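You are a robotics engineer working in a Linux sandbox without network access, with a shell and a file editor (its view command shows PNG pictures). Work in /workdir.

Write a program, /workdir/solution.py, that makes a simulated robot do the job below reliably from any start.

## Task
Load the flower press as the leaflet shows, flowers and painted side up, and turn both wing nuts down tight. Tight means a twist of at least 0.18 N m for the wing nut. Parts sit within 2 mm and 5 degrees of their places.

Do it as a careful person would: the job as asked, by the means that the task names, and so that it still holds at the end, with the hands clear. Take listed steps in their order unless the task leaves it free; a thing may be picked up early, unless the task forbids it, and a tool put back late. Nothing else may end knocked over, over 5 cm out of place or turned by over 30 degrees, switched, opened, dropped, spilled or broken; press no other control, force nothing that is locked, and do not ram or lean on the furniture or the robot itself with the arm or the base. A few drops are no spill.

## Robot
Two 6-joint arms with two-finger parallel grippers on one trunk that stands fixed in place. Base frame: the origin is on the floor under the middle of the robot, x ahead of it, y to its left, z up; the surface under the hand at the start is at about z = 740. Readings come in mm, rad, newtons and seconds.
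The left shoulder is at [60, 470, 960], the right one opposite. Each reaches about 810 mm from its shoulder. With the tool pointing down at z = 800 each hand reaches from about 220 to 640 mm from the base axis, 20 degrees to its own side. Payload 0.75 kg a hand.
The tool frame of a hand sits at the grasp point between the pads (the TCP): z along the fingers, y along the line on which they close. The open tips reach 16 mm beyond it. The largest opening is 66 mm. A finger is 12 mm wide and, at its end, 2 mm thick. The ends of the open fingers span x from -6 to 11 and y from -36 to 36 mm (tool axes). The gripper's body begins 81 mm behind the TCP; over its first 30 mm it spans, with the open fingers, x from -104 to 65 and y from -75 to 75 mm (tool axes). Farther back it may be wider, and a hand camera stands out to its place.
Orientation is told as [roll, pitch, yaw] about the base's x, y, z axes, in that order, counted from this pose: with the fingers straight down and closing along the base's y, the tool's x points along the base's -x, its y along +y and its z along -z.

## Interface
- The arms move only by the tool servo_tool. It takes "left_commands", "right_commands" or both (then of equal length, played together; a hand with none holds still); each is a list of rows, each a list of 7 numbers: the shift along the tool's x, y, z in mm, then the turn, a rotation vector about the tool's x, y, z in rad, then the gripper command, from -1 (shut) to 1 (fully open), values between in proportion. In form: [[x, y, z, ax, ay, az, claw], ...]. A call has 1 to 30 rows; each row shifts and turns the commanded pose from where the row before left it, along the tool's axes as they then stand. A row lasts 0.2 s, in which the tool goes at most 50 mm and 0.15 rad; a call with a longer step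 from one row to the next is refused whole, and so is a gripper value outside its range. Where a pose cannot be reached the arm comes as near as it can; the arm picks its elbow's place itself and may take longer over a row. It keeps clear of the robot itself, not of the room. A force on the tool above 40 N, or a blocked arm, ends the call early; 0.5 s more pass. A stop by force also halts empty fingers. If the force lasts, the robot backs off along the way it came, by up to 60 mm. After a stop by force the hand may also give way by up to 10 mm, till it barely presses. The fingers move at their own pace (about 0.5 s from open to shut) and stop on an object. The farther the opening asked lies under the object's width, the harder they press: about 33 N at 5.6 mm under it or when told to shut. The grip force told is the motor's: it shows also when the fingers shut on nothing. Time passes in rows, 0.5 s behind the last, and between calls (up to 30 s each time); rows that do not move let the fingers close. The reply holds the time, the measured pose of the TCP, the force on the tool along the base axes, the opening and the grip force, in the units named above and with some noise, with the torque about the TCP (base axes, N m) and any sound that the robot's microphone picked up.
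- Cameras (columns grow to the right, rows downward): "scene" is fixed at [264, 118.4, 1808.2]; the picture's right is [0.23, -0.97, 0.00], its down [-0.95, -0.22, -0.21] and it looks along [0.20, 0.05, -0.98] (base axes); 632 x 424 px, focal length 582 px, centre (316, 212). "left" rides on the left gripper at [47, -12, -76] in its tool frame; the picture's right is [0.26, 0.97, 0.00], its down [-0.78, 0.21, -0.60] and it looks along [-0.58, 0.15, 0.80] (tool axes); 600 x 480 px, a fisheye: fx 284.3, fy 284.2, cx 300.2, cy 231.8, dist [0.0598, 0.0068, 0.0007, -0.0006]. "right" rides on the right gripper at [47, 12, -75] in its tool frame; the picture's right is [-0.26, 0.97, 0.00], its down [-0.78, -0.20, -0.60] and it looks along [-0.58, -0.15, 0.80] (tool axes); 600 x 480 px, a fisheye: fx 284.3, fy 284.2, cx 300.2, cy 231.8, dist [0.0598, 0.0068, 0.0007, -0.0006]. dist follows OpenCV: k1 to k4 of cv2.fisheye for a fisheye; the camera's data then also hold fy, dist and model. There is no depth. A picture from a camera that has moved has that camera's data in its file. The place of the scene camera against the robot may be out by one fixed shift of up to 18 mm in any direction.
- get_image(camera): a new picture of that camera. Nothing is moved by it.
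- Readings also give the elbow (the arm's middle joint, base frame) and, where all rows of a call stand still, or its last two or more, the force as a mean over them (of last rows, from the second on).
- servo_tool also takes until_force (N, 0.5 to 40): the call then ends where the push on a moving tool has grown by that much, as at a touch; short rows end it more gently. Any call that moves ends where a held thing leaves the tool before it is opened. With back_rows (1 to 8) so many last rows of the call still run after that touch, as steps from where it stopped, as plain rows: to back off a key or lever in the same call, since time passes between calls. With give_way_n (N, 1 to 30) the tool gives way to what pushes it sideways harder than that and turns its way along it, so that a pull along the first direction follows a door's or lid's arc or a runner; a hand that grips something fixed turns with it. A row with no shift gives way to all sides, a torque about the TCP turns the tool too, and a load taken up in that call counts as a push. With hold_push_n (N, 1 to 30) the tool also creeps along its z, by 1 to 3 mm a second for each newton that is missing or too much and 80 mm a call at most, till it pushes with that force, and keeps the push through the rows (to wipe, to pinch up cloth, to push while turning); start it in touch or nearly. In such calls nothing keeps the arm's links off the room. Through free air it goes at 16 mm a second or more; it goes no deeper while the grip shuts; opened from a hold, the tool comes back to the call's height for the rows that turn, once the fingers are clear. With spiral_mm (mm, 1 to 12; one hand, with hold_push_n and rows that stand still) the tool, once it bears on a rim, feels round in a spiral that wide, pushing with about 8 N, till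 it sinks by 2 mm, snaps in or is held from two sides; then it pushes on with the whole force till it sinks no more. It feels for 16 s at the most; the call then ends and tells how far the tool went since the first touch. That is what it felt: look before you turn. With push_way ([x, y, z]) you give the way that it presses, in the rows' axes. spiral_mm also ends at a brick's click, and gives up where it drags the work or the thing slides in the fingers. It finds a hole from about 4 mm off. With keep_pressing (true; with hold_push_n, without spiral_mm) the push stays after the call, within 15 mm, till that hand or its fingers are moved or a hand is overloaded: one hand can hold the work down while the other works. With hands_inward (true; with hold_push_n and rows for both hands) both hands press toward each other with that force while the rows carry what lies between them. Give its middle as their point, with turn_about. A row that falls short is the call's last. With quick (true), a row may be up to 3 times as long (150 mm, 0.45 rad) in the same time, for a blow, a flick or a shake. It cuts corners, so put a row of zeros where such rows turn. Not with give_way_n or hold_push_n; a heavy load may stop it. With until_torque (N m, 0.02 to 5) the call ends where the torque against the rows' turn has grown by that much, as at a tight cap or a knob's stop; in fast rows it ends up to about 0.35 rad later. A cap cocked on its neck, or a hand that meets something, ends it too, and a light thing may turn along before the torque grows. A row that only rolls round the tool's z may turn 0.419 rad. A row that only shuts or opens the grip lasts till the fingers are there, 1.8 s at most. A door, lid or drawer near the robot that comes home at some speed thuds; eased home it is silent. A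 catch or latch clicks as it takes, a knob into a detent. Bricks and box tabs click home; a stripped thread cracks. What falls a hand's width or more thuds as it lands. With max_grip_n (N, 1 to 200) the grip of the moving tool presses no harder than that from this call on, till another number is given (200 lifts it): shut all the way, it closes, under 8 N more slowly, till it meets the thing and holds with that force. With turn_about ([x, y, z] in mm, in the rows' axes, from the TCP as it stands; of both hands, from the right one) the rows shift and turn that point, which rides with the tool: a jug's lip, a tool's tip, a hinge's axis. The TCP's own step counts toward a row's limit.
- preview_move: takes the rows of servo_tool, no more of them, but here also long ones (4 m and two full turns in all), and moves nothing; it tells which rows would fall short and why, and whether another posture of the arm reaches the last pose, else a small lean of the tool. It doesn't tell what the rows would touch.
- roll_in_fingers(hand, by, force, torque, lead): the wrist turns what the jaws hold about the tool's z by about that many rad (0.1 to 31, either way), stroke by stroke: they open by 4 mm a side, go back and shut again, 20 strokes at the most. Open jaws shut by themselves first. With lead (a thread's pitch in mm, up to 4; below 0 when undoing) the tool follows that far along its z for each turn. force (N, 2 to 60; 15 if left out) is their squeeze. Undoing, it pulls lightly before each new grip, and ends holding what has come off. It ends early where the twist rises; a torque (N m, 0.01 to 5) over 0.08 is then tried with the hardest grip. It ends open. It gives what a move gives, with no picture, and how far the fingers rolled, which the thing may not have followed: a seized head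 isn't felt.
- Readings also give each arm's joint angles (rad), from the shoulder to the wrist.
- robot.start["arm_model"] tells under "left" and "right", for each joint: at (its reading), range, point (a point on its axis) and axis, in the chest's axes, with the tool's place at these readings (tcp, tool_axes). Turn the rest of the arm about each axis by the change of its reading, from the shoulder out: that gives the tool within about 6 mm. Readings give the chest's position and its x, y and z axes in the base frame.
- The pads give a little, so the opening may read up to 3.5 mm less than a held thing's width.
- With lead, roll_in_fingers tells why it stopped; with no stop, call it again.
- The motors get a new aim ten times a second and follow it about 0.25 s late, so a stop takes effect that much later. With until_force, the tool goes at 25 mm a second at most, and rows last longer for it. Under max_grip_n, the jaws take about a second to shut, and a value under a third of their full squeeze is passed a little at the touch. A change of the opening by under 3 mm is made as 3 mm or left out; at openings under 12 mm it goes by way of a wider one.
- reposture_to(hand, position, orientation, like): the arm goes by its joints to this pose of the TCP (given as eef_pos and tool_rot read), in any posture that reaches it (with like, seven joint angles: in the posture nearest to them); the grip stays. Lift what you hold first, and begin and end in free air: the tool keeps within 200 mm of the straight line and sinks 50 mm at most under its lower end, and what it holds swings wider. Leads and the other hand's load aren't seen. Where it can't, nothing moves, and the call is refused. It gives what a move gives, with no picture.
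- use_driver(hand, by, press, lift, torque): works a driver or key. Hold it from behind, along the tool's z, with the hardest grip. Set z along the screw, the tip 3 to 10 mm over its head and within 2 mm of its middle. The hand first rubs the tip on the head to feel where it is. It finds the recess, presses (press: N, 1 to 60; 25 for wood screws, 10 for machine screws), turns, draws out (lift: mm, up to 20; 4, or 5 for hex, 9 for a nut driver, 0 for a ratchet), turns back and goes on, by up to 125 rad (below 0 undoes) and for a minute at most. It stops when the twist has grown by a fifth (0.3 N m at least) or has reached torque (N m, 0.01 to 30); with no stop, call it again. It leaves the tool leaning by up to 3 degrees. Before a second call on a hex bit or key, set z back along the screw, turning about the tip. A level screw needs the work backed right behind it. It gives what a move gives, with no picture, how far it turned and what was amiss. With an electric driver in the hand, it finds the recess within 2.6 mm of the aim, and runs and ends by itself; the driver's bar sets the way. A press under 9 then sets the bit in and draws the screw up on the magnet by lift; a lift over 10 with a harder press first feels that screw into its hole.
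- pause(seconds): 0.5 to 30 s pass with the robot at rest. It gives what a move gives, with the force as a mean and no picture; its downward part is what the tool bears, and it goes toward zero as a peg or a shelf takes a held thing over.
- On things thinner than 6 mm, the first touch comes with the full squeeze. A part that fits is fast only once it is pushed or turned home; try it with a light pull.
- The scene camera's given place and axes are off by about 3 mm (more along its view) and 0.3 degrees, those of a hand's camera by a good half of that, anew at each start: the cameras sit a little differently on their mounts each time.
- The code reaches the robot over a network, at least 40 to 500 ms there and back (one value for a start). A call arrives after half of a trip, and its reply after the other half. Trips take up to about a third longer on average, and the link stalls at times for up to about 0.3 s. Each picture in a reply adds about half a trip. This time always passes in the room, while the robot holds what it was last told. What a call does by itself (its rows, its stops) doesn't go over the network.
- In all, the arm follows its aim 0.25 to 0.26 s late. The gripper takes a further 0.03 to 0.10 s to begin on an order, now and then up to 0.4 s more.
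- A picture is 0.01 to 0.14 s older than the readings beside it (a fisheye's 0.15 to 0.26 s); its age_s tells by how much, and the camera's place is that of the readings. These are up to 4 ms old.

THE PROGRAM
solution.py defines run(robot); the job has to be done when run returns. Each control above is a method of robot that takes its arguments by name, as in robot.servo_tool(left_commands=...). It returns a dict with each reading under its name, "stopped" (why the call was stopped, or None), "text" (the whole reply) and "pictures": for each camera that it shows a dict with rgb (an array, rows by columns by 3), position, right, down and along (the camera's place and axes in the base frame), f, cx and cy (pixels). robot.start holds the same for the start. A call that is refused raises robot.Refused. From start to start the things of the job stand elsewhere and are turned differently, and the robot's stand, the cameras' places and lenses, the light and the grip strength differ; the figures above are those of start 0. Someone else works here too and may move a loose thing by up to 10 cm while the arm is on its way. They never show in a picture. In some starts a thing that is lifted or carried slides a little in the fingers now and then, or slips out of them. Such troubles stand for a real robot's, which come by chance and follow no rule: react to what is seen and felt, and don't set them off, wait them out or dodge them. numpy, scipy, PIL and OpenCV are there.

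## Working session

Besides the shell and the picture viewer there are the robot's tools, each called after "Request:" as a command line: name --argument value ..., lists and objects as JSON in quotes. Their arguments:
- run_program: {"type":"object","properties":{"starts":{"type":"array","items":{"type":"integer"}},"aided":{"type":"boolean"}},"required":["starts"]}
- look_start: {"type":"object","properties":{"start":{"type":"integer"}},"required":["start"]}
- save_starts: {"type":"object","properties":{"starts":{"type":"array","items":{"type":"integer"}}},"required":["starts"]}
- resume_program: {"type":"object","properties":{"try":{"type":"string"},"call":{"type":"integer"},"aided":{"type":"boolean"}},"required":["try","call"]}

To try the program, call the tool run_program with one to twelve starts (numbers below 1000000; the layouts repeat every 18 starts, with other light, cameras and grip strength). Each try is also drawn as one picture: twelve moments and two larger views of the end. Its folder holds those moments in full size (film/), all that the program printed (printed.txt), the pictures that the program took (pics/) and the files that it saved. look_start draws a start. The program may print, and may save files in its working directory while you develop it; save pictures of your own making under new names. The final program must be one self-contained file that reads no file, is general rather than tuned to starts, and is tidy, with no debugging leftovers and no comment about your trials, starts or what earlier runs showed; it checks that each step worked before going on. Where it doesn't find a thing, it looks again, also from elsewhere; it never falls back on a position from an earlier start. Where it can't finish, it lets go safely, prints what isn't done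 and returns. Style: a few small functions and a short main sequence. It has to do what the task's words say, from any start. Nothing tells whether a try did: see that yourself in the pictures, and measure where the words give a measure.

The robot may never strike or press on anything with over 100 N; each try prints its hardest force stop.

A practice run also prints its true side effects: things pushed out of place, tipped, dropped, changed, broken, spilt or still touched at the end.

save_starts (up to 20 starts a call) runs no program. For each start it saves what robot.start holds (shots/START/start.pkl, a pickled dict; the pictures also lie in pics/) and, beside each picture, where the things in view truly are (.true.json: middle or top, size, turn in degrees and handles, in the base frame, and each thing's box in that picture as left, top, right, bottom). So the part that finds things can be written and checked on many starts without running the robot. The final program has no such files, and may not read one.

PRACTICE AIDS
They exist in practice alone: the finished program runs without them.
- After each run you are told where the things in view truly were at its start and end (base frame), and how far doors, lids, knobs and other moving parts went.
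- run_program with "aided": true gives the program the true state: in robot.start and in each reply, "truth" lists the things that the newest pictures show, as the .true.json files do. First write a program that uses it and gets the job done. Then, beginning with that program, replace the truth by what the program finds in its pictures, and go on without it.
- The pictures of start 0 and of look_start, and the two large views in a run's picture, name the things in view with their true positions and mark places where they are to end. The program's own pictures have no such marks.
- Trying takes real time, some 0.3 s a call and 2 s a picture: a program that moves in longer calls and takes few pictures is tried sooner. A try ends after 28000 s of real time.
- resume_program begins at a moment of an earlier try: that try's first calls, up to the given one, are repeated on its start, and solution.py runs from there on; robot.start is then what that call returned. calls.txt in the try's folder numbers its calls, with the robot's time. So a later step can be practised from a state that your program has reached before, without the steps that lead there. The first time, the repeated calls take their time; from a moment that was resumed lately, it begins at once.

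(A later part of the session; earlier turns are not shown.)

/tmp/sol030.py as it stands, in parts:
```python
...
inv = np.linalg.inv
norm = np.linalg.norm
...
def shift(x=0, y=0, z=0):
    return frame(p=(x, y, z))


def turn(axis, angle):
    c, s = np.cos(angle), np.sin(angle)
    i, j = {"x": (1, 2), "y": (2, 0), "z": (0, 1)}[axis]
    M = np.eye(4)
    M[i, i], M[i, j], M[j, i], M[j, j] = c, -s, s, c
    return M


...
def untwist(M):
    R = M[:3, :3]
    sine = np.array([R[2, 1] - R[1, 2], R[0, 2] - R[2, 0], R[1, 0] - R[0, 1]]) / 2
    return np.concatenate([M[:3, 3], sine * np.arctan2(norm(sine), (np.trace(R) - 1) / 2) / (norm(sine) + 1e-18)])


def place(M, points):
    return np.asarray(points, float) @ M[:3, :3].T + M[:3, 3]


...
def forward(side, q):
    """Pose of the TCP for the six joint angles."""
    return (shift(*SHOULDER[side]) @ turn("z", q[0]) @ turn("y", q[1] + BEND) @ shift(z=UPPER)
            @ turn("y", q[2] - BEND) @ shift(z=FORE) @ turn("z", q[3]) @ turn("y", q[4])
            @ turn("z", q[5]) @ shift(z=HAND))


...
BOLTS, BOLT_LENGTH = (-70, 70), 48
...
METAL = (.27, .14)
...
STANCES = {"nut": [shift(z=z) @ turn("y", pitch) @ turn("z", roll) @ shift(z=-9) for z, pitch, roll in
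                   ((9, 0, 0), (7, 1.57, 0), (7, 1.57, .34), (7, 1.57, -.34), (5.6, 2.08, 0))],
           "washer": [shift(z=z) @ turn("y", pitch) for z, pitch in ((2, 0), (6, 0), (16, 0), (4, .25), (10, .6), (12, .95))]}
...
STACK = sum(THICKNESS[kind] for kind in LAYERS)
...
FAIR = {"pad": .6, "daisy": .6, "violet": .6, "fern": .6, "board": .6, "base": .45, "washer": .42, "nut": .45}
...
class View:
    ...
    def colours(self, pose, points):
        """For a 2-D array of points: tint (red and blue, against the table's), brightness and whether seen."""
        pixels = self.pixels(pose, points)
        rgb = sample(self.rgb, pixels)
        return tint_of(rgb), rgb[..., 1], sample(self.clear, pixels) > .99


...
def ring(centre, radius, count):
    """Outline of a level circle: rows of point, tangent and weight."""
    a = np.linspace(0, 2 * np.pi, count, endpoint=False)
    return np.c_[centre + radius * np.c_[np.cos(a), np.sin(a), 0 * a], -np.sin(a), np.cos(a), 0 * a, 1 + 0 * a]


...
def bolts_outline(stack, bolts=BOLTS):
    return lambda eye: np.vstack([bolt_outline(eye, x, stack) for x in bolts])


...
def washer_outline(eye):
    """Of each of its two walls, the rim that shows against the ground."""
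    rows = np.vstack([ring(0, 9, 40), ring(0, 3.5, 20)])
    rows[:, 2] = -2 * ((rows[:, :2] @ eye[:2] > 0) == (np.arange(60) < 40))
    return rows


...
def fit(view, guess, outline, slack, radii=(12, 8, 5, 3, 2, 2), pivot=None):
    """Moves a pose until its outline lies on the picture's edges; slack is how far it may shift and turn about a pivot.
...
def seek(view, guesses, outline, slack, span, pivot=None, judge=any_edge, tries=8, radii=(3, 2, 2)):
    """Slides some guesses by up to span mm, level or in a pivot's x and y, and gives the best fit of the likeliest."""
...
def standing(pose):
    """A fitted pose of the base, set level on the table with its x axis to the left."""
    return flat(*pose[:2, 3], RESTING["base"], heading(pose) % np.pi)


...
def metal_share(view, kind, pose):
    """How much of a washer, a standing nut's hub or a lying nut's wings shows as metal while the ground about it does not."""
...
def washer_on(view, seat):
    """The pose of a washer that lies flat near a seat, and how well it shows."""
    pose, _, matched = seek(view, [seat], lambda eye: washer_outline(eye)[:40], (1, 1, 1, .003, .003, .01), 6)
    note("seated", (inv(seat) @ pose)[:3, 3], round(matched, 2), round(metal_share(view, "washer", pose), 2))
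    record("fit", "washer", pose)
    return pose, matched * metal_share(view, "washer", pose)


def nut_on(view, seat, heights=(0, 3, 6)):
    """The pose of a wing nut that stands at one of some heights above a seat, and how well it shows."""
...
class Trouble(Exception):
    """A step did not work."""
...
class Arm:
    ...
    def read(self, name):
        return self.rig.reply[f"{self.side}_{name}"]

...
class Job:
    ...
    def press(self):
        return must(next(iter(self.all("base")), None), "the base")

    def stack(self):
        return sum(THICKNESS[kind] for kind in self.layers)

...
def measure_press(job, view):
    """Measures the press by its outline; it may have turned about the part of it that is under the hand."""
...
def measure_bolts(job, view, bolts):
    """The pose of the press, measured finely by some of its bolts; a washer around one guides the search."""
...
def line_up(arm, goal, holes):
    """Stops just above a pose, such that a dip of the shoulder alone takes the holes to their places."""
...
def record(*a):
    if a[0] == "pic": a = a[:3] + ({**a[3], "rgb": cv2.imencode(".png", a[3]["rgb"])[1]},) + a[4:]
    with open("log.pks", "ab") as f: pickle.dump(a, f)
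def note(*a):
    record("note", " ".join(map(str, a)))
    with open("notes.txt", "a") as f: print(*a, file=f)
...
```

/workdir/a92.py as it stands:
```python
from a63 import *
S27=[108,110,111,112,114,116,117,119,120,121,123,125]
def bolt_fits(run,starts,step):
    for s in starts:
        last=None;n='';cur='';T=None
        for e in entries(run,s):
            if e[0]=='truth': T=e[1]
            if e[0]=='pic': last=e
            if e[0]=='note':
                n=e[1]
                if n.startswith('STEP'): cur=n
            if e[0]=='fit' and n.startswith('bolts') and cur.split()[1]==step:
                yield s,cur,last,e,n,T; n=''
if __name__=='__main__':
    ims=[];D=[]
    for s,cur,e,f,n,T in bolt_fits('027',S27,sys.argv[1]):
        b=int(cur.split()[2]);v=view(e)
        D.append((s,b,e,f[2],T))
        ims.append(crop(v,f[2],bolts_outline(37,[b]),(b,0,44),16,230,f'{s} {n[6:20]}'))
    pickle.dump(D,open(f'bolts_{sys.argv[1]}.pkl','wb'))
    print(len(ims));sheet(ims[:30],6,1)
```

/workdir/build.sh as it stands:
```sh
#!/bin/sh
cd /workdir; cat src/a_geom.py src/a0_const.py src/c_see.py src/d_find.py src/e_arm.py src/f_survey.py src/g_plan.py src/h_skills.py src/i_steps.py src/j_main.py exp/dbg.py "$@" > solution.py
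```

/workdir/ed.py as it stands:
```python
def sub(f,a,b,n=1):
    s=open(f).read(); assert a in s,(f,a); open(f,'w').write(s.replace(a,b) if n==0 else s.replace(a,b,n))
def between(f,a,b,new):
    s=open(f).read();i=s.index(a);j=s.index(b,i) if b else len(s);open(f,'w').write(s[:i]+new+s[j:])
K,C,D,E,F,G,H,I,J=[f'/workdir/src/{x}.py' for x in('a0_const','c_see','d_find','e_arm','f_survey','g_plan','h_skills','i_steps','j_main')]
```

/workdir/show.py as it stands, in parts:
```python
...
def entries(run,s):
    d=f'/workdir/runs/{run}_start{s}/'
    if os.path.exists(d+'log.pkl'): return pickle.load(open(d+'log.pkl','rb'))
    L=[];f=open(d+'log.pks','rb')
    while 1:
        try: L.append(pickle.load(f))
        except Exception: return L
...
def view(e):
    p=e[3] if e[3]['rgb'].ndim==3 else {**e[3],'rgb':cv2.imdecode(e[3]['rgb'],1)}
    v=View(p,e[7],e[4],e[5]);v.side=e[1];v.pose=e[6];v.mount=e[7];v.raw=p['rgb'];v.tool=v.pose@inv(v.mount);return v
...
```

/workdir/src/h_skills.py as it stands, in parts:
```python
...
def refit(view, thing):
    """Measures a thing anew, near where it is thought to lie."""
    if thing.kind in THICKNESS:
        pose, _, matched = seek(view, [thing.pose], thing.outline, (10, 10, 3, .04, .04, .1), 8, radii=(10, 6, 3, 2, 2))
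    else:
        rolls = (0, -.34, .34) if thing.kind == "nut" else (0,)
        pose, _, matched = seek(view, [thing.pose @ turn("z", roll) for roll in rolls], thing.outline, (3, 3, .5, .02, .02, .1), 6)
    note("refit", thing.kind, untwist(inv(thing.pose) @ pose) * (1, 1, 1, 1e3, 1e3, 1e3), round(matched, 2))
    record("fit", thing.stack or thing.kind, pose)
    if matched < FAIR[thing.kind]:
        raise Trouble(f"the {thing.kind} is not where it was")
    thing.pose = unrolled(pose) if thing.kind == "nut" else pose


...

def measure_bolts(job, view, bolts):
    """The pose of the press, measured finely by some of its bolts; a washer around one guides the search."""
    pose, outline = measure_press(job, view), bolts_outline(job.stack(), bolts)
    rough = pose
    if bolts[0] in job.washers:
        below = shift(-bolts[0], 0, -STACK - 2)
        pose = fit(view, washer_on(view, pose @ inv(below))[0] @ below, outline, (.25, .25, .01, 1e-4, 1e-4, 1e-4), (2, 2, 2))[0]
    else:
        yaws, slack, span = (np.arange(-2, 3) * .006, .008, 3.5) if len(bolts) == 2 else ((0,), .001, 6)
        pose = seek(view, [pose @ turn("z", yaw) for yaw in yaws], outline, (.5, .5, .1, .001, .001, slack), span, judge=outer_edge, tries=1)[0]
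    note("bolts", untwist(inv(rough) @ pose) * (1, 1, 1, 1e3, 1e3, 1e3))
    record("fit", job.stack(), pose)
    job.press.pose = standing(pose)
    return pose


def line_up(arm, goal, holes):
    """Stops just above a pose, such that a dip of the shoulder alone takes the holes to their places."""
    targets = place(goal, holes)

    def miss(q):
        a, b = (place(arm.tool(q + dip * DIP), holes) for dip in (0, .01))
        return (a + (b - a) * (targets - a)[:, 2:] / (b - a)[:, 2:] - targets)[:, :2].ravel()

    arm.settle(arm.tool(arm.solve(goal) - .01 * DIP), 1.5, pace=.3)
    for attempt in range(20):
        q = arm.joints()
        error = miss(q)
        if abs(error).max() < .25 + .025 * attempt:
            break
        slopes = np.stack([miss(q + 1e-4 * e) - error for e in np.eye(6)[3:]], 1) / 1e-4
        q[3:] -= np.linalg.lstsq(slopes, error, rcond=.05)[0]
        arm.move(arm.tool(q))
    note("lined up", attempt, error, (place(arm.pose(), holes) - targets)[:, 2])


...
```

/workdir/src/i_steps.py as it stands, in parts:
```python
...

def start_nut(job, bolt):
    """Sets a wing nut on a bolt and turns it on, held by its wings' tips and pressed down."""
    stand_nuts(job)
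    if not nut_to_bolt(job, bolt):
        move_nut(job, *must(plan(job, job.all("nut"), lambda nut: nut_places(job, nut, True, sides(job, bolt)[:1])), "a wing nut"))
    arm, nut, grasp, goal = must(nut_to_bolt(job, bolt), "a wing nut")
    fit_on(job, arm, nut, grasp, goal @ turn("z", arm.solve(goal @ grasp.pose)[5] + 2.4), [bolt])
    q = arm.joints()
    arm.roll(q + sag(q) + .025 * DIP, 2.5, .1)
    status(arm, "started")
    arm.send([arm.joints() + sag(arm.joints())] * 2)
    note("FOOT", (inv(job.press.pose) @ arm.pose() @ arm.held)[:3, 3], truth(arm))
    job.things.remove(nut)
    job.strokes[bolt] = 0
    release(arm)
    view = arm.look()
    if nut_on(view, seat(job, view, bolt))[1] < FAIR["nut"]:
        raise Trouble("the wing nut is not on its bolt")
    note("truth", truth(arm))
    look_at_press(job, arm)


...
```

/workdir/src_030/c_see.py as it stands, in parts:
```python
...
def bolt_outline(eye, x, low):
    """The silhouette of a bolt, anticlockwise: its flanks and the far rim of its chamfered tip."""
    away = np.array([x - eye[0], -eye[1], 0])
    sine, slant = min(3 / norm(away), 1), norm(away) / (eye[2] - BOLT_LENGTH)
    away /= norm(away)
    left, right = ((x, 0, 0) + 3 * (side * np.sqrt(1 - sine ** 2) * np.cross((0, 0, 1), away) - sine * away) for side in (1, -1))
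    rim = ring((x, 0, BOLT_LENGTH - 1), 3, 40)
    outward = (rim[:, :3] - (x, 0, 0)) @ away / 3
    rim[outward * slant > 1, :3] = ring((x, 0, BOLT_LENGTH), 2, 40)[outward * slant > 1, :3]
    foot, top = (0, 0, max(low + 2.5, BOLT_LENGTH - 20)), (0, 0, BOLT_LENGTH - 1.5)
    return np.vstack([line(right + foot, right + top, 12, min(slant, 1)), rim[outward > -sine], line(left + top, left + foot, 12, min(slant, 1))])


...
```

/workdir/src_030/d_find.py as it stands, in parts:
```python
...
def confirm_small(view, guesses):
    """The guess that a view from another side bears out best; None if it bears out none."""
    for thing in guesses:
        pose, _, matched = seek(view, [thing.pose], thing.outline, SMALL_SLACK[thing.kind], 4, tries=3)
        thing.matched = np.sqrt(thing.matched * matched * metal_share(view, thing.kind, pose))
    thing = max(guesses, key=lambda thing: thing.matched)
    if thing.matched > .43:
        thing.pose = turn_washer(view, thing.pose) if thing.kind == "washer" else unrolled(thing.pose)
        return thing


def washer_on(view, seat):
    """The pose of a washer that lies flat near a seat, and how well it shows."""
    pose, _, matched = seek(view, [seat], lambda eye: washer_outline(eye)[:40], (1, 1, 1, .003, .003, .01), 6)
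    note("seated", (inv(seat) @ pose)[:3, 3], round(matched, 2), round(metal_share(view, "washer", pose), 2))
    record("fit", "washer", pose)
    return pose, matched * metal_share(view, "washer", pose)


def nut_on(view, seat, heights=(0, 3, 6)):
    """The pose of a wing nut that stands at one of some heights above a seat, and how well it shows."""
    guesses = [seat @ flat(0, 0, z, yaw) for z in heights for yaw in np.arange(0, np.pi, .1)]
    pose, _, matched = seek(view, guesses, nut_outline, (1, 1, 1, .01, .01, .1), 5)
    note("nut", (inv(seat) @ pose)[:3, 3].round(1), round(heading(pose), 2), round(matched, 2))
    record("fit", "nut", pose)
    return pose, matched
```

```bash
cd /workdir; cat > a122.py <<'E'
from a92 import *
for s in [126,127,129,131,136,139,140,142,143]:
    last={};cur=None
    for e in entries('030',s):
        if e[0]=='note' and e[1].startswith('STEP'):
            w=e[1].split(); cur=int(w[2]) if w[1]=='tighten' else None; last={}; n=0
        if e[0]=='note' and cur and e[1].startswith('nut '): n+=1
        if e[0]=='move' and cur:
            side=e[1]; holder='left' if cur<0 else 'right'
            if side==holder:
                if n>0 and side in last:
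                    print(s,cur,'holder moved',(forward(side,e[2])-forward(side,last[side]))[:3,3].round(1)); n=-99
                last[side]=e[4]
E
python a122.py
```

```text
126 -70 holder moved [-1.  -0.9  0.2]
126 70 holder moved [ 2.2  2.4 -0.3]
127 -70 holder moved [ 4.6  3.6 -1. ]
127 -70 holder moved [-0.2 -0.1 -0.2]
127 70 holder moved [-1.   1.5  0.4]
129 -70 holder moved [ 1.2 -1.2  0.7]
129 70 holder moved [ 0.2  1.5 -0.5]
131 -70 holder moved [ 0.5 -1.5  0.9]
131 70 holder moved [ 0.6  1.3 -0.1]
136 -70 holder moved [ 0.5  0.3 -0.2]
136 70 holder moved [-1.9  3.2 -0.3]
139 -70 holder moved [ 1.3 -1.   0.4]
139 70 holder moved [0.  1.9 0.5]
140 -70 holder moved [-0.1 -1.8  0.5]
140 70 holder moved [ 1.1  0.2 -0.5]
142 -70 holder moved [1.1 2.3 0.2]
142 70 holder moved [ 0.9  2.  -0.1]
143 -70 holder moved [-0.8  0.2 -1.3]
143 -70 holder moved [ 0.9 -0.6  1. ]
143 -70 holder moved [ 4.7  3.7 -1. ]
143 -70 holder moved [ 6.9  4.7 -1.9]
143 -70 holder moved [ 2.4  3.  -1. ]
143 -70 holder moved [ 4.8  4.  -1.4]
```

```bash
cd /workdir; cat a115.py; echo ------; cat a116.py; echo -----; cat a92.py; grep -h "^nut " runs/030_start*/notes.txt | awk '{print $NF}' | sort -n | uniq -c | tr '\n' ' '
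```

```text
from a92 import *
D=pickle.load(open('press30.pkl','rb'))
out=[]
for i,d in enumerate(D):
    if d['bolts'] is None or not d['step'].startswith('STEP add_layer'): continue
    v=view(d['e']);ol=bolts_outline(d['stack'])
    res=[]
    for dx in (0,-3,3):
        pose=d['pose']@shift(dx)
        p,_,m=seek(v,[pose@turn('z',y) for y in np.arange(-3,4)*.006],ol,(.5,.5,.1,.001,.001,.008),8,judge=outer_edge,tries=1)
        p2,_,m2=seek(v,[p@turn('z',y) for y in np.arange(-1,2)*.004],ol,(.5,.5,.1,.001,.001,.008),1.5,judge=outer_edge,tries=1)
        res.append((p,m,p2,m2))
    sc=lambda p:evidence(v,p,ol,np.zeros((1,3)),outer_edge)[0]
    df=lambda p:np.abs(place(p,[(-70,0,0),(70,0,0)])-place(d['bolts'],[(-70,0,0),(70,0,0)])).max()
    out.append((i,d['s'],d['stack'],sc(d['bolts']),[ (df(r[0]),sc(r[0]),r[1],df(r[2])) for r in res]))
    if max(df(r[0]) for r in res)>.5 or sc(d['bolts'])<.3: print(i,d['s'],d['stack'],round(sc(d['bolts']),2),np.array(out[-1][4]).round(2).tolist())
print(len(out),np.sort([o[3] for o in out])[:12],np.sort([o[4][0][1] for o in out])[:12],np.sort([o[4][0][2] for o in out])[:12])
------
from a92 import *
S30=[126,127,129,131,132,133,135,136,139,140,142,143]
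ims=[]
for s,e,f,n,T in fits('030',S30,'seated'):
    m=[float(x) for x in n.split()[-2:]]
    if m[0]*m[1]<.45: continue
    v=view(e);p=f[2]
    mb=fit(v,p@shift(0,0,-STACK-2),bolts_outline(STACK,[0]),(.25,.25,.01,1e-4,1e-4,1e-4),(2,2,2))[2]
    t,l,_=v.colours(p,ring(0,1.2,8)[None,:,:3]);t2,l2,_=v.colours(p,ring(0,12.5,16)[None,:,:3])
    t3,l3,_=v.colours(p@shift(z=9),ring(0,1.2,8)[None,:,:3])
    print(s,n[7:],round(mb,2),'hole',np.median(t[0],0),round(np.median(l)/np.median(l2),2),'board',np.median(t2[0],0),'tip',np.median(t3[0],0),round(np.median(l3)/np.median(l2),2))
    ims.append(crop(v,p,washer_outline,(0,0,0),16,150,f'{s} {mb:.2f}',False))
sheet(ims,8,1)
-----
from a63 import *
S27=[108,110,111,112,114,116,117,119,120,121,123,125]
def bolt_fits(run,starts,step):
    for s in starts:
        last=None;n='';cur='';T=None
        for e in entries(run,s):
            if e[0]=='truth': T=e[1]
            if e[0]=='pic': last=e
            if e[0]=='note':
                n=e[1]
                if n.startswith('STEP'): cur=n
            if e[0]=='fit' and n.startswith('bolts') and cur.split()[1]==step:
                yield s,cur,last,e,n,T; n=''
if __name__=='__main__':
    ims=[];D=[]
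    for s,cur,e,f,n,T in bolt_fits('027',S27,sys.argv[1]):
        b=int(cur.split()[2]);v=view(e)
        D.append((s,b,e,f[2],T))
        ims.append(crop(v,f[2],bolts_outline(37,[b]),(b,0,44),16,230,f'{s} {n[6:20]}'))
    pickle.dump(D,open(f'bolts_{sys.argv[1]}.pkl','wb'))
    print(len(ims));sheet(ims[:30],6,1)
      1 0.2       3 0.21       1 0.23       2 0.24       3 0.25       5 0.26       4 0.27      12 0.29       2 0.3       4 0.31       6 0.32       3 0.33       2 0.34       2 0.35       2 0.36       1 0.38       1 0.39       1 0.41       1 0.42       1 0.47       1 0.49       1 0.5       4 0.51       2 0.52       3 0.54       4 0.55       3 0.56       6 0.57      15 0.58      15 0.59      12 0.6      18 0.61      25 0.62      16 0.63      18 0.64      15 0.65      14 0.66      12 0.67      14 0.68      17 0.69       6 0.7       9 0.71       4 0.72       6 0.73       1 0.74       2 0.75       4 0.76       3 0.77       1 0.78       1 0.79       5 0.8       3 0.81       6 0.82       6 0.83       4 0.84       1 0.86       1 0.87 
```

```bash
cd /workdir; for k in nut washer; do echo $k in hand; grep -h "^in hand $k" runs/030_start*/notes.txt | sed 's/.*\] \([0-9.]*\) \([0-9.]*\) \[.*/\1/' | sort -n | uniq -c | awk '{printf "%s:%s ",$2,$1}'; echo; echo $k refit;  grep -h "^refit $k" runs/030_start*/notes.txt | awk '{print $NF}' | sort -n | uniq -c | awk '{printf "%s:%s ",$2,$1}'; echo; done; grep -h "^TROUBLE" runs/030_start*/notes.txt | sort | uniq -c | sort -rn; grep "^small" runs/030_start132/notes.txt | cut -c1-160 | head -20
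```

```text
nut in hand
0.28:1 0.29:1 0.33:1 0.34:2 0.38:1 0.43:1 0.46:2 0.49:2 0.51:2 0.56:2 0.57:2 0.59:1 0.6:1 0.61:2 0.62:4 0.63:1 0.64:4 0.65:5 0.66:1 0.67:1 0.68:4 0.69:3 0.7:2 0.71:3 0.72:11 0.73:9 0.74:9 0.75:9 0.76:19 0.77:11 0.78:2 0.79:6 0.8:2 0.81:4 0.82:3 0.84:1 0.85:1 
nut refit
0.0:1 0.12:1 0.39:2 0.42:2 0.43:1 0.45:1 0.46:2 0.47:1 0.48:1 0.52:1 0.54:1 0.57:3 0.58:4 0.59:5 0.6:3 0.61:7 0.62:9 0.63:5 0.64:5 0.65:8 0.66:4 0.67:6 0.68:8 0.69:8 0.7:7 0.71:7 0.72:3 0.73:6 0.74:3 0.75:2 0.76:7 0.77:3 0.78:4 0.79:2 
washer in hand
0.3:1 0.41:1 0.47:1 0.48:1 0.49:1 0.5:2 0.51:1 0.52:4 0.53:1 0.54:2 0.56:1 0.57:4 0.58:1 0.59:2 0.6:2 0.61:1 0.62:7 0.63:2 0.65:4 0.66:5 0.67:6 0.68:1 0.69:1 0.7:3 0.71:2 0.72:6 0.74:2 0.75:1 0.76:6 0.77:2 0.78:2 0.8:1 0.82:2 0.83:3 
washer refit
0.63:1 0.66:1 0.68:1 0.69:2 0.71:4 0.74:4 0.75:2 0.76:2 0.78:1 0.79:6 0.81:2 0.82:4 0.84:8 0.85:4 0.87:3 0.88:5 
      8 TROUBLE the nut is not where it was
      7 TROUBLE the wing nut is not on its bolt
      5 TROUBLE the arm was stopped on its way
      5 TROUBLE found no way to take the pad
      3 TROUBLE the nut did not come up
      2 TROUBLE the nut is not in the fingers
      2 TROUBLE the fingers missed the nut
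      2 TROUBLE found no way to take hold of the press
      2 TROUBLE found no way to take a wing nut
      1 TROUBLE the wing nut is not where it was put
      1 TROUBLE the washer is not in the fingers
      1 TROUBLE the washer does not lie around its bolt
      1 TROUBLE the washer did not go onto the press
      1 TROUBLE the press is not where it was
      1 TROUBLE the pad is not in the fingers
      1 TROUBLE the nut did not go onto the press
      1 TROUBLE the fingers missed the fern
      1 TROUBLE the base is not in the fingers
      1 TROUBLE found no way to take a washer
small [412.23  90.84 750.  ] [0.6, 0.51, 0.44] ('nut', array([403.87,  93.29, 746.82]), np.float64(0.0))
small [389.18   2.22 750.  ] [0.61, 0.46, 0.45] ('nut', array([386.92,  -5.58, 746.9 ]), np.float64(-0.01))
small [462.23  53.34 750.  ] [0.83, 0.65, 0.54] ('washer', array([461.12,  47.44, 755.73]), np.float64(1.0))
small [488.03 144.02 750.  ] [0.82, 0.52, 0.43] ('washer', array([486.55, 145.04, 755.63]), np.float64(1.0))
small [ 385.   -138.31  750.  ] [0.59] ('nut', array([ 385.85, -132.05,  739.84]), np.float64(1.0))
small [370. 165. 750.] [0.52] ('nut', array([370.44, 164.72, 740.04]), np.float64(1.0))
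small [369.87 165.24 750.  ] [0.5] ('nut', array([369.97, 164.41, 739.97]), np.float64(1.0))
small [369.95 165.28 750.  ] [0.5] ('nut', array([370.15, 165.  , 739.96]), np.float64(1.0))
small [370.04 164.93 750.  ] [0.57] ('nut', array([370.11, 164.83, 740.  ]), np.float64(1.0))
small [370.03 164.85 750.  ] [0.47] ('nut', array([370.01, 164.86, 739.98]), np.float64(1.0))
small [369.87 164.87 750.  ] [0.58] ('nut', array([369.97, 164.53, 740.02]), np.float64(1.0))
```

```bash
cd /workdir; cat a112.py; python a112.py 030
```

```text
import re,glob,sys
for d in sorted(glob.glob(f'runs/{sys.argv[1]}_start*')):
    L=open(d+'/notes.txt').read().replace('np.float64','').replace('array','').split('\n')
    for i,l in enumerate(L):
        if l.startswith('plan') and "'nut'" in l and L[i+1].startswith('refit'):
            z=float(re.search(r'\[([^\]]*)\]',l).group(1).split(',')[2])
            if z<742: continue
            rolls=[];out=[]
            for m in L[i+1:i+12]:
                if m.startswith('refit'): rolls.append(round(float(re.search(r'\[([^\]]*)\]',m).group(1).split()[5])))
                elif m.startswith('at grasp'): out.append('g'+str(re.search(r'\[([^\]]*)\]',m).group(1).split()[:3]).replace("'",''))
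                elif m.startswith('in hand'): out.append(' '.join(m.split(']')[1].split()[:2]))
                elif m.startswith('TROUBLE'): out.append(m);break
                elif m.startswith('width'): out.append(m)
                elif m.startswith('small'): out.append('-> '+m[-8:]);break
            print(d[-3:],l[5:50],rolls,*out)
126 ('right', 'nut', ([301.,  -2., 747.]), 0, (1. [0, 0] g[-1.2, 0.66, 0.38] 0.77 32.7 0.63 32.7 -> , (1.0))
126 ('left', 'nut', ([429.,  67., 747.]), 0, (3.1 [0, -1] g[1., -0.97, 0.47] 0.81 32.7 0.69 32.7 -> , (1.0))
127 ('left', 'nut', ([297.,  67., 747.]), 0, (3.2 [2, -2] g[0.13, -1.19, -0.55] 0.43 32.3 0.49 32.3 -> , (1.0))
127 ('right', 'nut', ([341., -81., 747.]), 0, (2. [-3, -4] g[0.37, 0.23, 0.8] 0.57 32.6 0.68 32.6 -> , (1.0))
129 ('left', 'nut', ([318., 204., 747.]), 0, (1.8 [-3, -3] g[-0.34, 0.02, -0.34] 0.65 32.8 0.68 32.8 -> , (1.0))
129 ('left', 'nut', ([399., 256., 747.]), 0, (2.2 [2, 2] g[-0.32, -1.75, 0.91] 0.56 32.8 0.61 32.8 -> 42] None
131 ('left', 'nut', ([288., 271., 747.]), 0, (2.3 [-1, 2] g[-0.34, 0.41, 0.22] 0.81 32.8 0.74 32.8 -> , (1.0))
131 ('right', 'nut', ([524., -98., 747.]), 0, (1. [1, 2] g[-0.82, 1.28, 0.76] 0.73 32.8 0.73 32.8 -> , (0.0))
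131 ('right', 'nut', ([ 300., -283.,  747.]), 0,  [-340, -339] g[0.22, -0.25, 0.5] 0.74 31.6 0.71 31.6 -> , (1.0))
132 ('left', 'nut', ([404.,  93., 747.]), 0, (3.1 [335, 0] g[-0.57, 0.71, 1.61] 0.57 32.5 0.49 32.5 -> , (1.0))
132 ('left', 'nut', ([387.,  -6., 747.]), 0, (1.7 [-2, 7] g[0.21, 1.94, -0.3] 0.77 32.5 0.76 32.5 -> , (1.0))
133 ('right', 'nut', ([331., -49., 747.]), 0, (2. [-1, -1] g[-0.83, -0.81, 0.93] 0.79 32.6 0.71 32.6 -> , (1.0))
133 ('left', 'nut', ([644., 111., 747.]), 4, (6.2 [-5, -2] g[-0.81, -1.08, 0.8] 0.28 11.6 0.34 11.6 ->  (-0.0))
133 ('right', 'nut', ([ 274., -176.,  747.]), 0,  [-337, -335] g[-1.28, 0.6, 0.09] TROUBLE the nut did not come up
133 ('right', 'nut', ([266., -81., 791.]), 0, (-4 [6, 5] g[-0.21, 0.3, -0.34] 0.76 32.6 0.65 32.6 -> , (1.0))
135 ('left', 'nut', ([392., 133., 747.]), 0, (3.0 [1, 1] g[-0.21, 0.49, 0.84] 0.73 32.8 0.78 32.8 -> , (1.0))
136 ('right', 'nut', ([253.,  37., 747.]), 0, (1. [-1, 1] g[-1.4, -1.56, 0.23] 0.65 32.8 0.62 32.8 -> , (1.0))
136 ('left', 'nut', ([260., 220., 747.]), 0, (0.2 [1, -6] g[-0.2, -0.6, 0.65] 0.64 32.8 0.65 32.8 -> , (0.0))
136 ('left', 'nut', ([276., 308., 747.]), 0, (2.7 [341, 338] g[-0.94, -1.43, 0.13] TROUBLE the nut did not come up
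136 ('left', 'nut', ([258., 292., 747.]), 0, (0.3 [339, 335] g[-0.93, -1.51, 0.2] 0.64 31.7 0.68 31.7 ->  (-0.0))
136 ('left', 'nut', ([273., 309., 747.]), 0, (2.8 [339, 340] g[-0.47, 0.17, 0.55] 0.62 31.7 0.56 31.7 -> , (1.0))
139 ('left', 'nut', ([300.,  99., 747.]), 0, (1.7 [2, 0] g[-0.71, -0.38, -0.44] 0.61 32.6 0.62 32.6 -> , (1.0))
139 ('left', 'nut', ([401., 282., 747.]), 0, (2.5 [0, 0] g[-0.72, -0.07, -0.02] 0.85 32.6 0.68 32.6 -> , (1.0))
140 ('left', 'nut', ([688., 238., 746.]), 4, (6.6 [7, 3] g[-0.47, -0.62, 1.2] 0.51 9.9 0.51 9.9 ->  (-0.0))
140 ('left', 'nut', ([346., 225., 747.]), 0, (2.3 [-338, -334] g[-1.25, -0.3, -0.32] TROUBLE the nut did not come up
140 ('left', 'nut', ([656., 132., 747.]), 4, (6.2 [-3, -5] g[-0.56, 0.1, 1.86] width 15.6 TROUBLE the fingers missed the nut
140 ('left', 'nut', ([658., 131., 747.]), 4, (6.4 [-333, -336] g[0.06, -1.31, 0.07] 0.29 11.9 0.38 11.9 ->  (-0.0))
140 ('left', 'nut', ([319., 326., 747.]), 0, (0.1 [-347, -345] g[-0.65, -0.48, -0.2] width 1.1 TROUBLE the fingers missed the nut
142 ('right', 'nut', ([266., -73., 747.]), 0, (2. [-1, 10] TROUBLE the nut is not where it was
142 ('left', 'nut', ([331., -84., 747.]), 0, (1.7 [-1, 0] g[0.17, -0.46, 0.57] 0.66 32.8 0.69 32.8 -> , (1.0))
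142 ('right', 'nut', ([276.,   9., 747.]), 0, (3. [330, 324] g[-0.35, -1.28, -0.98] 0.6 31.6 TROUBLE the arm was stopped on its way
142 ('right', 'nut', ([ 342., -107.,  750.]), 0,  [2, 7] g[-0.86, 0.71, -0.12] 0.75 32.8 0.7 32.8 -> , (1.0))
142 ('right', 'nut', ([ 316., -185.,  747.]), 0,  [338, 332] g[-1.47, -0.78, 0.59] 0.46 2.3 TROUBLE the nut is not in the fingers
143 ('left', 'nut', ([331.,  -5., 747.]), 0, (3.7 [1, 6] g[0.95, -0.52, -0.24] 0.65 32.6 0.59 32.6 -> , (1.0))
143 ('left', 'nut', ([608., 124., 747.]), 0, (2.2 [1, 2] g[-0.74, 0.14, 1.81] 0.62 32.6 0.64 32.6 ->  (0.01))
143 ('left', 'nut', ([309., 340., 747.]), 0, (3.3 [340, 341] g[-0.37, -0.37, 0.25] 0.64 31.7 0.7 31.7 -> , (1.0))
143 ('left', 'nut', ([278., -24., 793.]), 0, (-4. [-4, -1] g[-0.39, -1.01, 0.08] 0.76 32.6 TROUBLE the arm was stopped on its way
```

```bash
cd /workdir; grep -n -B14 "TROUBLE the pad is not in the fingers" runs/030_start135/notes.txt | cut -c1-200; echo; grep -h -B1 "^SUNK" runs/030_start*/notes.txt | grep -v "^--" | paste - - | awk '{$1="";$2="";print}' | sed 's/  */ /g' | grep -v "0.015 " | cut -c1-200
```

```text
122-plan ('left', 'pad', array([590., 216., 758.]), 1.0, np.float64(1.4), array([272., -75., 784.]))
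123-press [-4.13 -0.2   0.17 -0.16 -2.66  9.15] 0.61
124-bolts [-0.91  0.44 -0.02 -0.08 -0.12 13.2 ]
125-refit pad [-0.2   1.68 -0.45 -4.53 -1.92 -5.86] 0.93
126-refit pad [ 0.09 -0.03  0.5   1.01  1.01 -1.26] 0.89
127-at grasp [ 0.23 -0.47  0.21  1.98 -0.19  0.06]
128-in hand pad [-0.37 -0.42  0.02  2.14  1.69 -5.14] 0.9 53.6 [-58.1    0.38   8.93]
129-in hand pad [ 0.05 -0.14 -0.11  2.89  0.24  0.33] 0.9 53.6 [-58.05   0.23   8.83]
130-lined up 6 [-0.18  0.11 -0.01 -0.08] [ 8.97 10.24]
131-in hand pad [ -0.    -0.02   0.    -2.29 -15.29  -0.08] 0.95 53.6 [-58.01   0.21   7.91]
132-SUNK pad [-1.35 -2.89] 0.015 [-0.1, -1.9, 4.8]
133-in hand pad [-0.38 -0.   -4.45  6.12 -6.25  3.94] 0.94 53.6 [-58.37  -0.02   3.09]
134-SUNK pad [-1.5  -2.88] 0.026 [-4.0, 10.8, 3.3]
135-in hand pad [  -0.67    1.13   -7.96 -176.51  -17.65   -0.41] 0.93 50.0 [-58.89  -0.35  -5.82]
136:TROUBLE the pad is not in the fingers

 washer [ -3.43 -0.68 -0.2 1.91 -46.86 -0.15] 0.41 15.7 [-0.89 -0.47 10.3 ] SUNK washer [4.98] 0.026 [3.1, 3.4, 4.4]
 washer [ -0.08 0.43 -0.03 1.91 -15.14 -0.03] 0.58 16.9 [ 1. 0.05 11.26] SUNK washer [7.94] 0.026 [-3.6, -11.0, 4.2]
 washer [ 0.11 0.03 -0.02 1.33 20.25 -0.26] 0.48 16.8 [ 2.23 0.59 11.53] SUNK washer [6.05] 0.026 [-5.8, 12.5, 1.4]
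 washer [ -0.83 0.39 -0.04 -1.52 -71.65 0.31] 0.6 16.7 [ 0.99 0.34 10.79] SUNK washer [4.22] 0.026 [6.2, -14.4, 8.9]
 washer [ -0.06 -0.12 -0.01 -0.33 -14.62 -0.03] 0.52 17.0 [1.03 0.12 7.36] SUNK washer [2.37] 0.026 [-3.6, 4.0, 6.5]
 washer [ 1.53 -0.34 -0.03 -1.65 54.37 0.41] 0.5 17.0 [ 2.37 -0.23 7.41] SUNK washer [2.83] 0.036 [-1.8, 3.2, 12.1]
 nut [ 0.29 0.1 -0.28 1.95 -20.86 0.22] 0.72 32.6 [-0.44 0.39 22.71] SUNK nut [-0.74] 0.026 [-0.7, -1.1, 8.7]
 nut [ 0.23 0.05 -0.29 6.18 -15.37 0.27] 0.72 32.6 [-0.39 0.36 22.37] SUNK nut [-0.79] 0.036 [-5.9, -10.8, 9.9]
 nut [-0.07 -0.08 -0.08 -2.68 22.21 0.05] 0.72 32.6 [ 0.47 0.3 22.21] SUNK nut [-1.22] 0.026 [0.3, -0.1, 12.1]
 nut [ -2.72 -1.13 0.06 6.23 323.03 17.74] 0.46 32.3 [ 2.2 -0.88 22.55] SUNK nut [3.71] 0.026 [2.8, 4.3, 7.0]
 pad [-0.38 -0. -4.45 6.12 -6.25 3.94] 0.94 53.6 [-58.37 -0.02 3.09] SUNK pad [-1.5 -2.88] 0.026 [-4.0, 10.8, 3.3]
 fern [-1.81 -0.01 -2.57 6.71 -7.34 0.55] 0.93 53.5 [-52.88 -0.09 33.73] SUNK fern [-1.87 -1.86] 0.026 [1.6, -0.3, 3.9]
 fern [ -3.59 -0.32 -3.82 15.2 -35.25 -26.2 ] 0.83 51.9 [-57.22 0.72 27.95] SUNK fern [9.09 8.71] 0.036 [0.6, -1.8, -2.3]
 washer [ 0.19 -0.2 -0.01 -0.26 -50.15 0.12] 0.52 16.7 [ 3.15 0.07 11.14] SUNK washer [1.85] 0.026 [-8.8, 22.4, 0.7]
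 washer [ -2.48 1.1 -0.12 0.55 -37.19 0.22] 0.56 15.6 [ 0.66 1.17 11.05] SUNK washer [5.54] 0.036 [-5.0, 15.3, 3.2]
 pad [ 0.02 -0.03 0.03 0.91 -15.24 0.86] 0.88 53.6 [-56.83 1.16 9.42] SUNK pad [7.15 6.97] 0.026 [-4.0, 9.3, -1.4]
```

```bash
cd /workdir; cat > e1.py <<'E'
from ed import *
# thresholds
sub(H,'''    if matched < FAIR[thing.kind]:
        raise Trouble(f"the {thing.kind} is not where it was")''','''    if matched < (.32 if thing.kind in STANCES else FAIR[thing.kind]):
        raise Trouble(f"the {thing.kind} is not where it was")''')
sub(D,'if thing.matched > .43:','if thing.matched > .39:')
# washer on its bolt
between(D,'def washer_on(','def nut_on(','''def washer_on(view, seat):
    """The pose of a washer that lies flat around a bolt near a seat, and how well it shows."""
    pose, _, matched = seek(view, [seat], lambda eye: washer_outline(eye)[:40], (1, 1, 1, .003, .003, .01), 8)
    hole = np.median(view.colours(pose, ring(0, 1.2, 8)[None, :, :3])[0][0], 0)
    note("seated", (inv(seat) @ pose)[:3, 3], round(matched, 2), round(metal_share(view, "washer", pose), 2), round(norm(hole - METAL), 2))
    record("fit", "washer", pose)
    return pose, matched * metal_share(view, "washer", pose) * (norm(hole - METAL) < .21)


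''')
sub(D,'nut_outline, (1, 1, 1, .01, .01, .1), 5)','nut_outline, (1, 1, 1, .01, .01, .1), 8)')
# bolts
between(H,'def measure_bolts(','def line_up(','''def measure_bolts(job, view, bolts):
    """The pose of the press, measured finely by some of its bolts; a washer around one guides the search."""
    pose, outline = measure_press(job, view), bolts_outline(job.stack(), bolts)
    rough = pose
    if bolts[0] in job.washers:
        below = shift(-bolts[0], 0, -STACK - 2)
        washer, _ = _, matched = washer_on(view, pose @ inv(below))
        pose = fit(view, washer @ below, outline, (.25, .25, .01, 1e-4, 1e-4, 1e-4), (2, 2, 2))[0]
    else:
        pair = len(bolts) == 2
        for span, yaws in ((8, np.arange(-3, 4) * .006), (1.5, (-.004, 0, .004))):
            guesses = [pose @ turn("z", yaw) for yaw in yaws] if pair else [pose]
            pose, _, matched = seek(view, guesses, outline, (.5, .5, .1, .001, .001, .008 if pair else .001), span, judge=outer_edge, tries=1)
    note("bolts", untwist(inv(rough) @ pose) * (1, 1, 1, 1e3, 1e3, 1e3), round(matched, 2))
    record("fit", job.stack(), pose)
    if matched < .3:
        raise Trouble("the bolts do not show as they should")
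    job.press.pose = standing(pose)
    return pose


''')
sub(H,'washer, _ = _, matched = washer_on','washer, matched = washer_on')
sub(C,'''    away = np.array([x - eye[0], -eye[1], 0])
''','''    away = np.array([x - eye[0], -eye[1], 0]) + (1e-6, 0, 0)
''')
E
python e1.py; cat a113.py | head -30; cat dev.py | head -40; cat a63.py | head -30
```

```text
"""collect all press measurements: view, guess, result, stack, truth"""
from a92 import *
import re
S30=[126,127,129,131,132,133,135,136,139,140,142,143]
D=[]
for run,starts in (('030',S30),):
  for s in starts:
    last=None;n='';step=''
    for e in entries(run,s):
        if e[0]=='truth': T=e[1]
        if e[0]=='pic': last=e
        if e[0]=='note':
            n=e[1]
            if n.startswith('STEP'): step=n
        if e[0]=='fit' and n.startswith('press'):
            v=np.array(re.search(r'\[([^\]]*)\]',n).group(1).split(),float)*(1,1,1,1e-3,1e-3,1e-3)
            b=[t for t in T if 'base' in t['name']]
            D.append(dict(run=run,s=s,e=last,guess=standing(e[2]@inv(twist(v))),pose=e[2],stack=e[1],m=float(n.split()[-1]),truth=b and (b[0]['centre'],b[0]['yaw']),step=step,bolts=None))
            n=''
        if e[0]=='fit' and n.startswith('bolts'):
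            D[-1]['bolts']=e[2];n=''
for s in S30:
  for side in ('left','right'):
    R=[d for d in D if d['s']==s and d['truth'] and d['e'][1]==side]
    if not R: continue
    off=np.median([d['pose'][:2,3]-d['truth'][0][:2] for d in R],0)
    dy=np.median([(heading(d['pose'])-np.radians(d['truth'][1])+np.pi/2)%np.pi-np.pi/2 for d in R])
    for d in R: d['true']=standing(flat(*(off+d['truth'][0][:2]),754,np.radians(d['truth'][1])+dy))
D=[d for d in D if 'true' in d]
for i,d in enumerate(D):
import pickle,glob,time,sys
for f in('a_geom','a0_const','c_see','d_find'): exec(open(f'/workdir/src/{f}.py').read())
from tab import truth
np.set_printoptions(precision=2,suppress=True,linewidth=200)
NAMES={'cardboard pad':'pad','daisy blotter':'daisy','violet blotter':'violet','fern blotter':'fern','painted board':'board','press base':'base','washer':'washer','wing nut':'nut'}
def pics(run,s):
    for e in pickle.load(open(f'/workdir/runs/{run}_start{s}/log.pkl','rb')):
        if e[0]=='pic':
            v=View(e[3],e[1],e[4],66);v.pose=forward(e[1],e[4])@MOUNT[e[1]];v.tag,v.raw=e[2],e[3]['rgb'];yield v
def draw(v,items,sc=1):
    im=v.raw.copy();im[v.clear<1]=im[v.clear<1]//2+np.array([60,0,60],np.uint8)
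    im=cv2.resize(im,None,fx=sc,fy=sc,interpolation=cv2.INTER_CUBIC)
    for name,pose,ol in items:
        uv=v.pixels(pose,ol((inv(pose)@v.pose)[:3,3])[:,:3])
        for u in uv:
            if np.all(abs(u)<3000): cv2.circle(im,tuple(np.round(((u+.5)*sc-.5)*16).astype(int)),10,(255,0,0),-1,cv2.LINE_AA,4)
        if name: cv2.putText(im,name,tuple((uv.mean(0)*sc).astype(int)),0,.5,(255,255,0),2)
    return im
def sheet(ims,cols,sc=1,f='/workdir/pics/m.png'):
    ims=[cv2.resize(i,None,fx=sc,fy=sc,interpolation=cv2.INTER_AREA) for i in ims]
    while len(ims)%cols: ims.append(ims[0]*0)
    cv2.imwrite(f,np.vstack([np.hstack(ims[i:i+cols]) for i in range(0,len(ims),cols)])[...,::-1])
from show import *
def fits(run,starts,prefix):
    """(start, view, pose, note, truth) of the fits whose note begins so"""
    for s in starts:
        last=None;n=None
        for e in entries(run,s):
            if e[0]=='truth': T=e[1]
            if e[0]=='pic': last=e
            if e[0]=='note': n=e[1]
            if e[0]=='fit' and n.startswith(prefix): yield s,last,e,n,T
def crop(v,pose,outline,centre,mm=28,px=190,label='',dots=True):
    c=v.pixels(pose,[centre])[0];d=norm(place(pose,centre)-v.pose[:3,3]);z=px/(2*mm*284/d)
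    A=np.array([[z,0,px/2-z*c[0]],[0,z,px/2-z*c[1]]]);im=cv2.warpAffine(v.raw,A,(px,px),flags=cv2.INTER_CUBIC)
    if dots:
        for p in v.pixels(pose,outline((inv(pose)@v.pose)[:3,3])[:,:3]): 
            x,y=np.round(A@[*p,1]).astype(int)
            if 0<=x<px and 0<=y<px: im[y,x]=(255,0,0)
    cv2.putText(im,label,(2,12),0,.4,(255,255,0),1);return im
ALL=[0,1,2,4,5,6,7,10,14]
if __name__=='__main__':
    import re
    ims=[]
    for s,e,f,n,T in fits('026',ALL,sys.argv[1]):
        m=float(re.search(r'\] (\d\.\d+)',n).group(1))
        if eval(sys.argv[2]): ims.append(crop(view(e),f[2],OUTLINES[f[1]],(0,0,9 if f[1]=='nut' else 0),28 if f[1]=='nut' else 16,200,f'{s} {m}'))
    print(len(ims));sheet(ims[:42],7,1)
```

```bash
cd /workdir; cat > a123.py <<'E'
from a92 import *
src=open('src/h_skills.py').read()
exec(src[src.index('def measure_bolts('):src.index('def line_up(')],globals())
class Trouble(Exception): pass
N=[]
import a63,show,dev
def note(*a): N.append(a)
def record(*a): pass
s_=open('src/d_find.py').read();exec(s_[s_.index('def washer_on('):s_.index('def nut_on(')],globals())
D=pickle.load(open('press30.pkl','rb'))
class J: pass
res={}
for i,d in enumerate(D):
    if d['bolts'] is None: continue
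    w=d['step'].split(); kind=w[1]
    bolts=BOLTS if kind=='add_layer' else [int(w[2])]
    if kind=='add_layer' and i%3: continue
    v=view(d['e'])
    for dx in (0,5,-5):
        job=J();job.stack=lambda:d['stack'];job.washers=list(bolts) if kind=='start_nut' else [];job.press=J()
        measure_press=lambda job,view:d['bolts']@shift(dx,.5) if dx else d['pose']
        try:
            p=measure_bolts(job,v,bolts)
            df=np.abs(place(p,[(b,0,0) for b in bolts])-place(d['bolts'],[(b,0,0) for b in bolts])).max()
        except Trouble: df=-1
        m=N[-1][-1]
        res.setdefault(kind,[]).append((m,df))
        if df<0 or df>.5 or m<.45: print(i,d['s'],kind,bolts,d['stack'],dx,m,round(df,2),N[-2] if kind=='start_nut' else '')
for k,r in res.items(): r=np.array(r);print(k,len(r),np.sort(r[:,0])[:14],np.percentile(r[:,1],[50,90,100]))
E
time python a123.py
```

```text
188 133 add_washer [-70] 37 0 0.35 0.6 
188 133 add_washer [-70] 37 5 0.35 0.63 
188 133 add_washer [-70] 37 -5 0.32 0.52 
196 133 start_nut [-70] 37 0 0.21 -1 ('seated', array([-5.66,  0.33, -0.03]), np.float64(0.33), np.float64(0.62), np.float64(0.07))
196 133 start_nut [-70] 37 5 0.24 -1 ('seated', array([-4.92, -1.13,  0.33]), np.float64(0.35), np.float64(0.67), np.float64(0.07))
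196 133 start_nut [-70] 37 -5 0.0 -1 ('seated', array([-1.42,  3.46, -0.31]), np.float64(0.78), np.float64(1.0), np.float64(0.25))
199 133 start_nut [-70] 37 0 0.2 -1 ('seated', array([-5.87,  0.48,  0.06]), np.float64(0.31), np.float64(0.62), np.float64(0.08))
199 133 start_nut [-70] 37 5 0.22 -1 ('seated', array([-4.77, -1.18,  0.19]), np.float64(0.35), np.float64(0.62), np.float64(0.07))
199 133 start_nut [-70] 37 -5 0.0 -1 ('seated', array([-1.39,  3.36, -0.39]), np.float64(0.8), np.float64(1.0), np.float64(0.26))
206 133 start_nut [-70] 37 0 0.0 -1 ('seated', array([-9.88,  5.54,  0.4 ]), np.float64(0.62), np.float64(1.0), np.float64(0.26))
206 133 start_nut [-70] 37 5 0.0 -1 ('seated', array([-9.15, -1.41,  0.18]), np.float64(0.7), np.float64(1.0), np.float64(0.26))
206 133 start_nut [-70] 37 -5 0.0 -1 ('seated', array([ 0.74, -1.21, -0.21]), np.float64(0.7), np.float64(1.0), np.float64(0.26))
214 133 start_nut [-70] 37 0 0.0 -1 ('seated', array([-9.52,  6.62,  0.21]), np.float64(0.6), np.float64(1.0), np.float64(0.26))
214 133 start_nut [-70] 37 5 0.0 -1 ('seated', array([-9.82,  2.68,  0.36]), np.float64(0.65), np.float64(1.0), np.float64(0.26))
214 133 start_nut [-70] 37 -5 0.0 -1 ('seated', array([ 0.03,  3.66, -0.4 ]), np.float64(0.75), np.float64(1.0), np.float64(0.25))
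add_layer 96 [0.55 0.55 0.55 0.57 0.58 0.6  0.62 0.62 0.62 0.66 0.67 0.67 0.67 0.67] [0.03 0.06 0.08]
add_washer 72 [0.32 0.35 0.35 0.5  0.51 0.52 0.54 0.55 0.56 0.57 0.57 0.57 0.58 0.59] [0.07 0.32 0.63]
start_nut 69 [0.   0.   0.   0.   0.   0.   0.   0.   0.2  0.21 0.22 0.24 0.83 0.83] [0.1  0.35 0.42]
real	0m9.726s
user	0m8.398s
sys	0m0.495s
```

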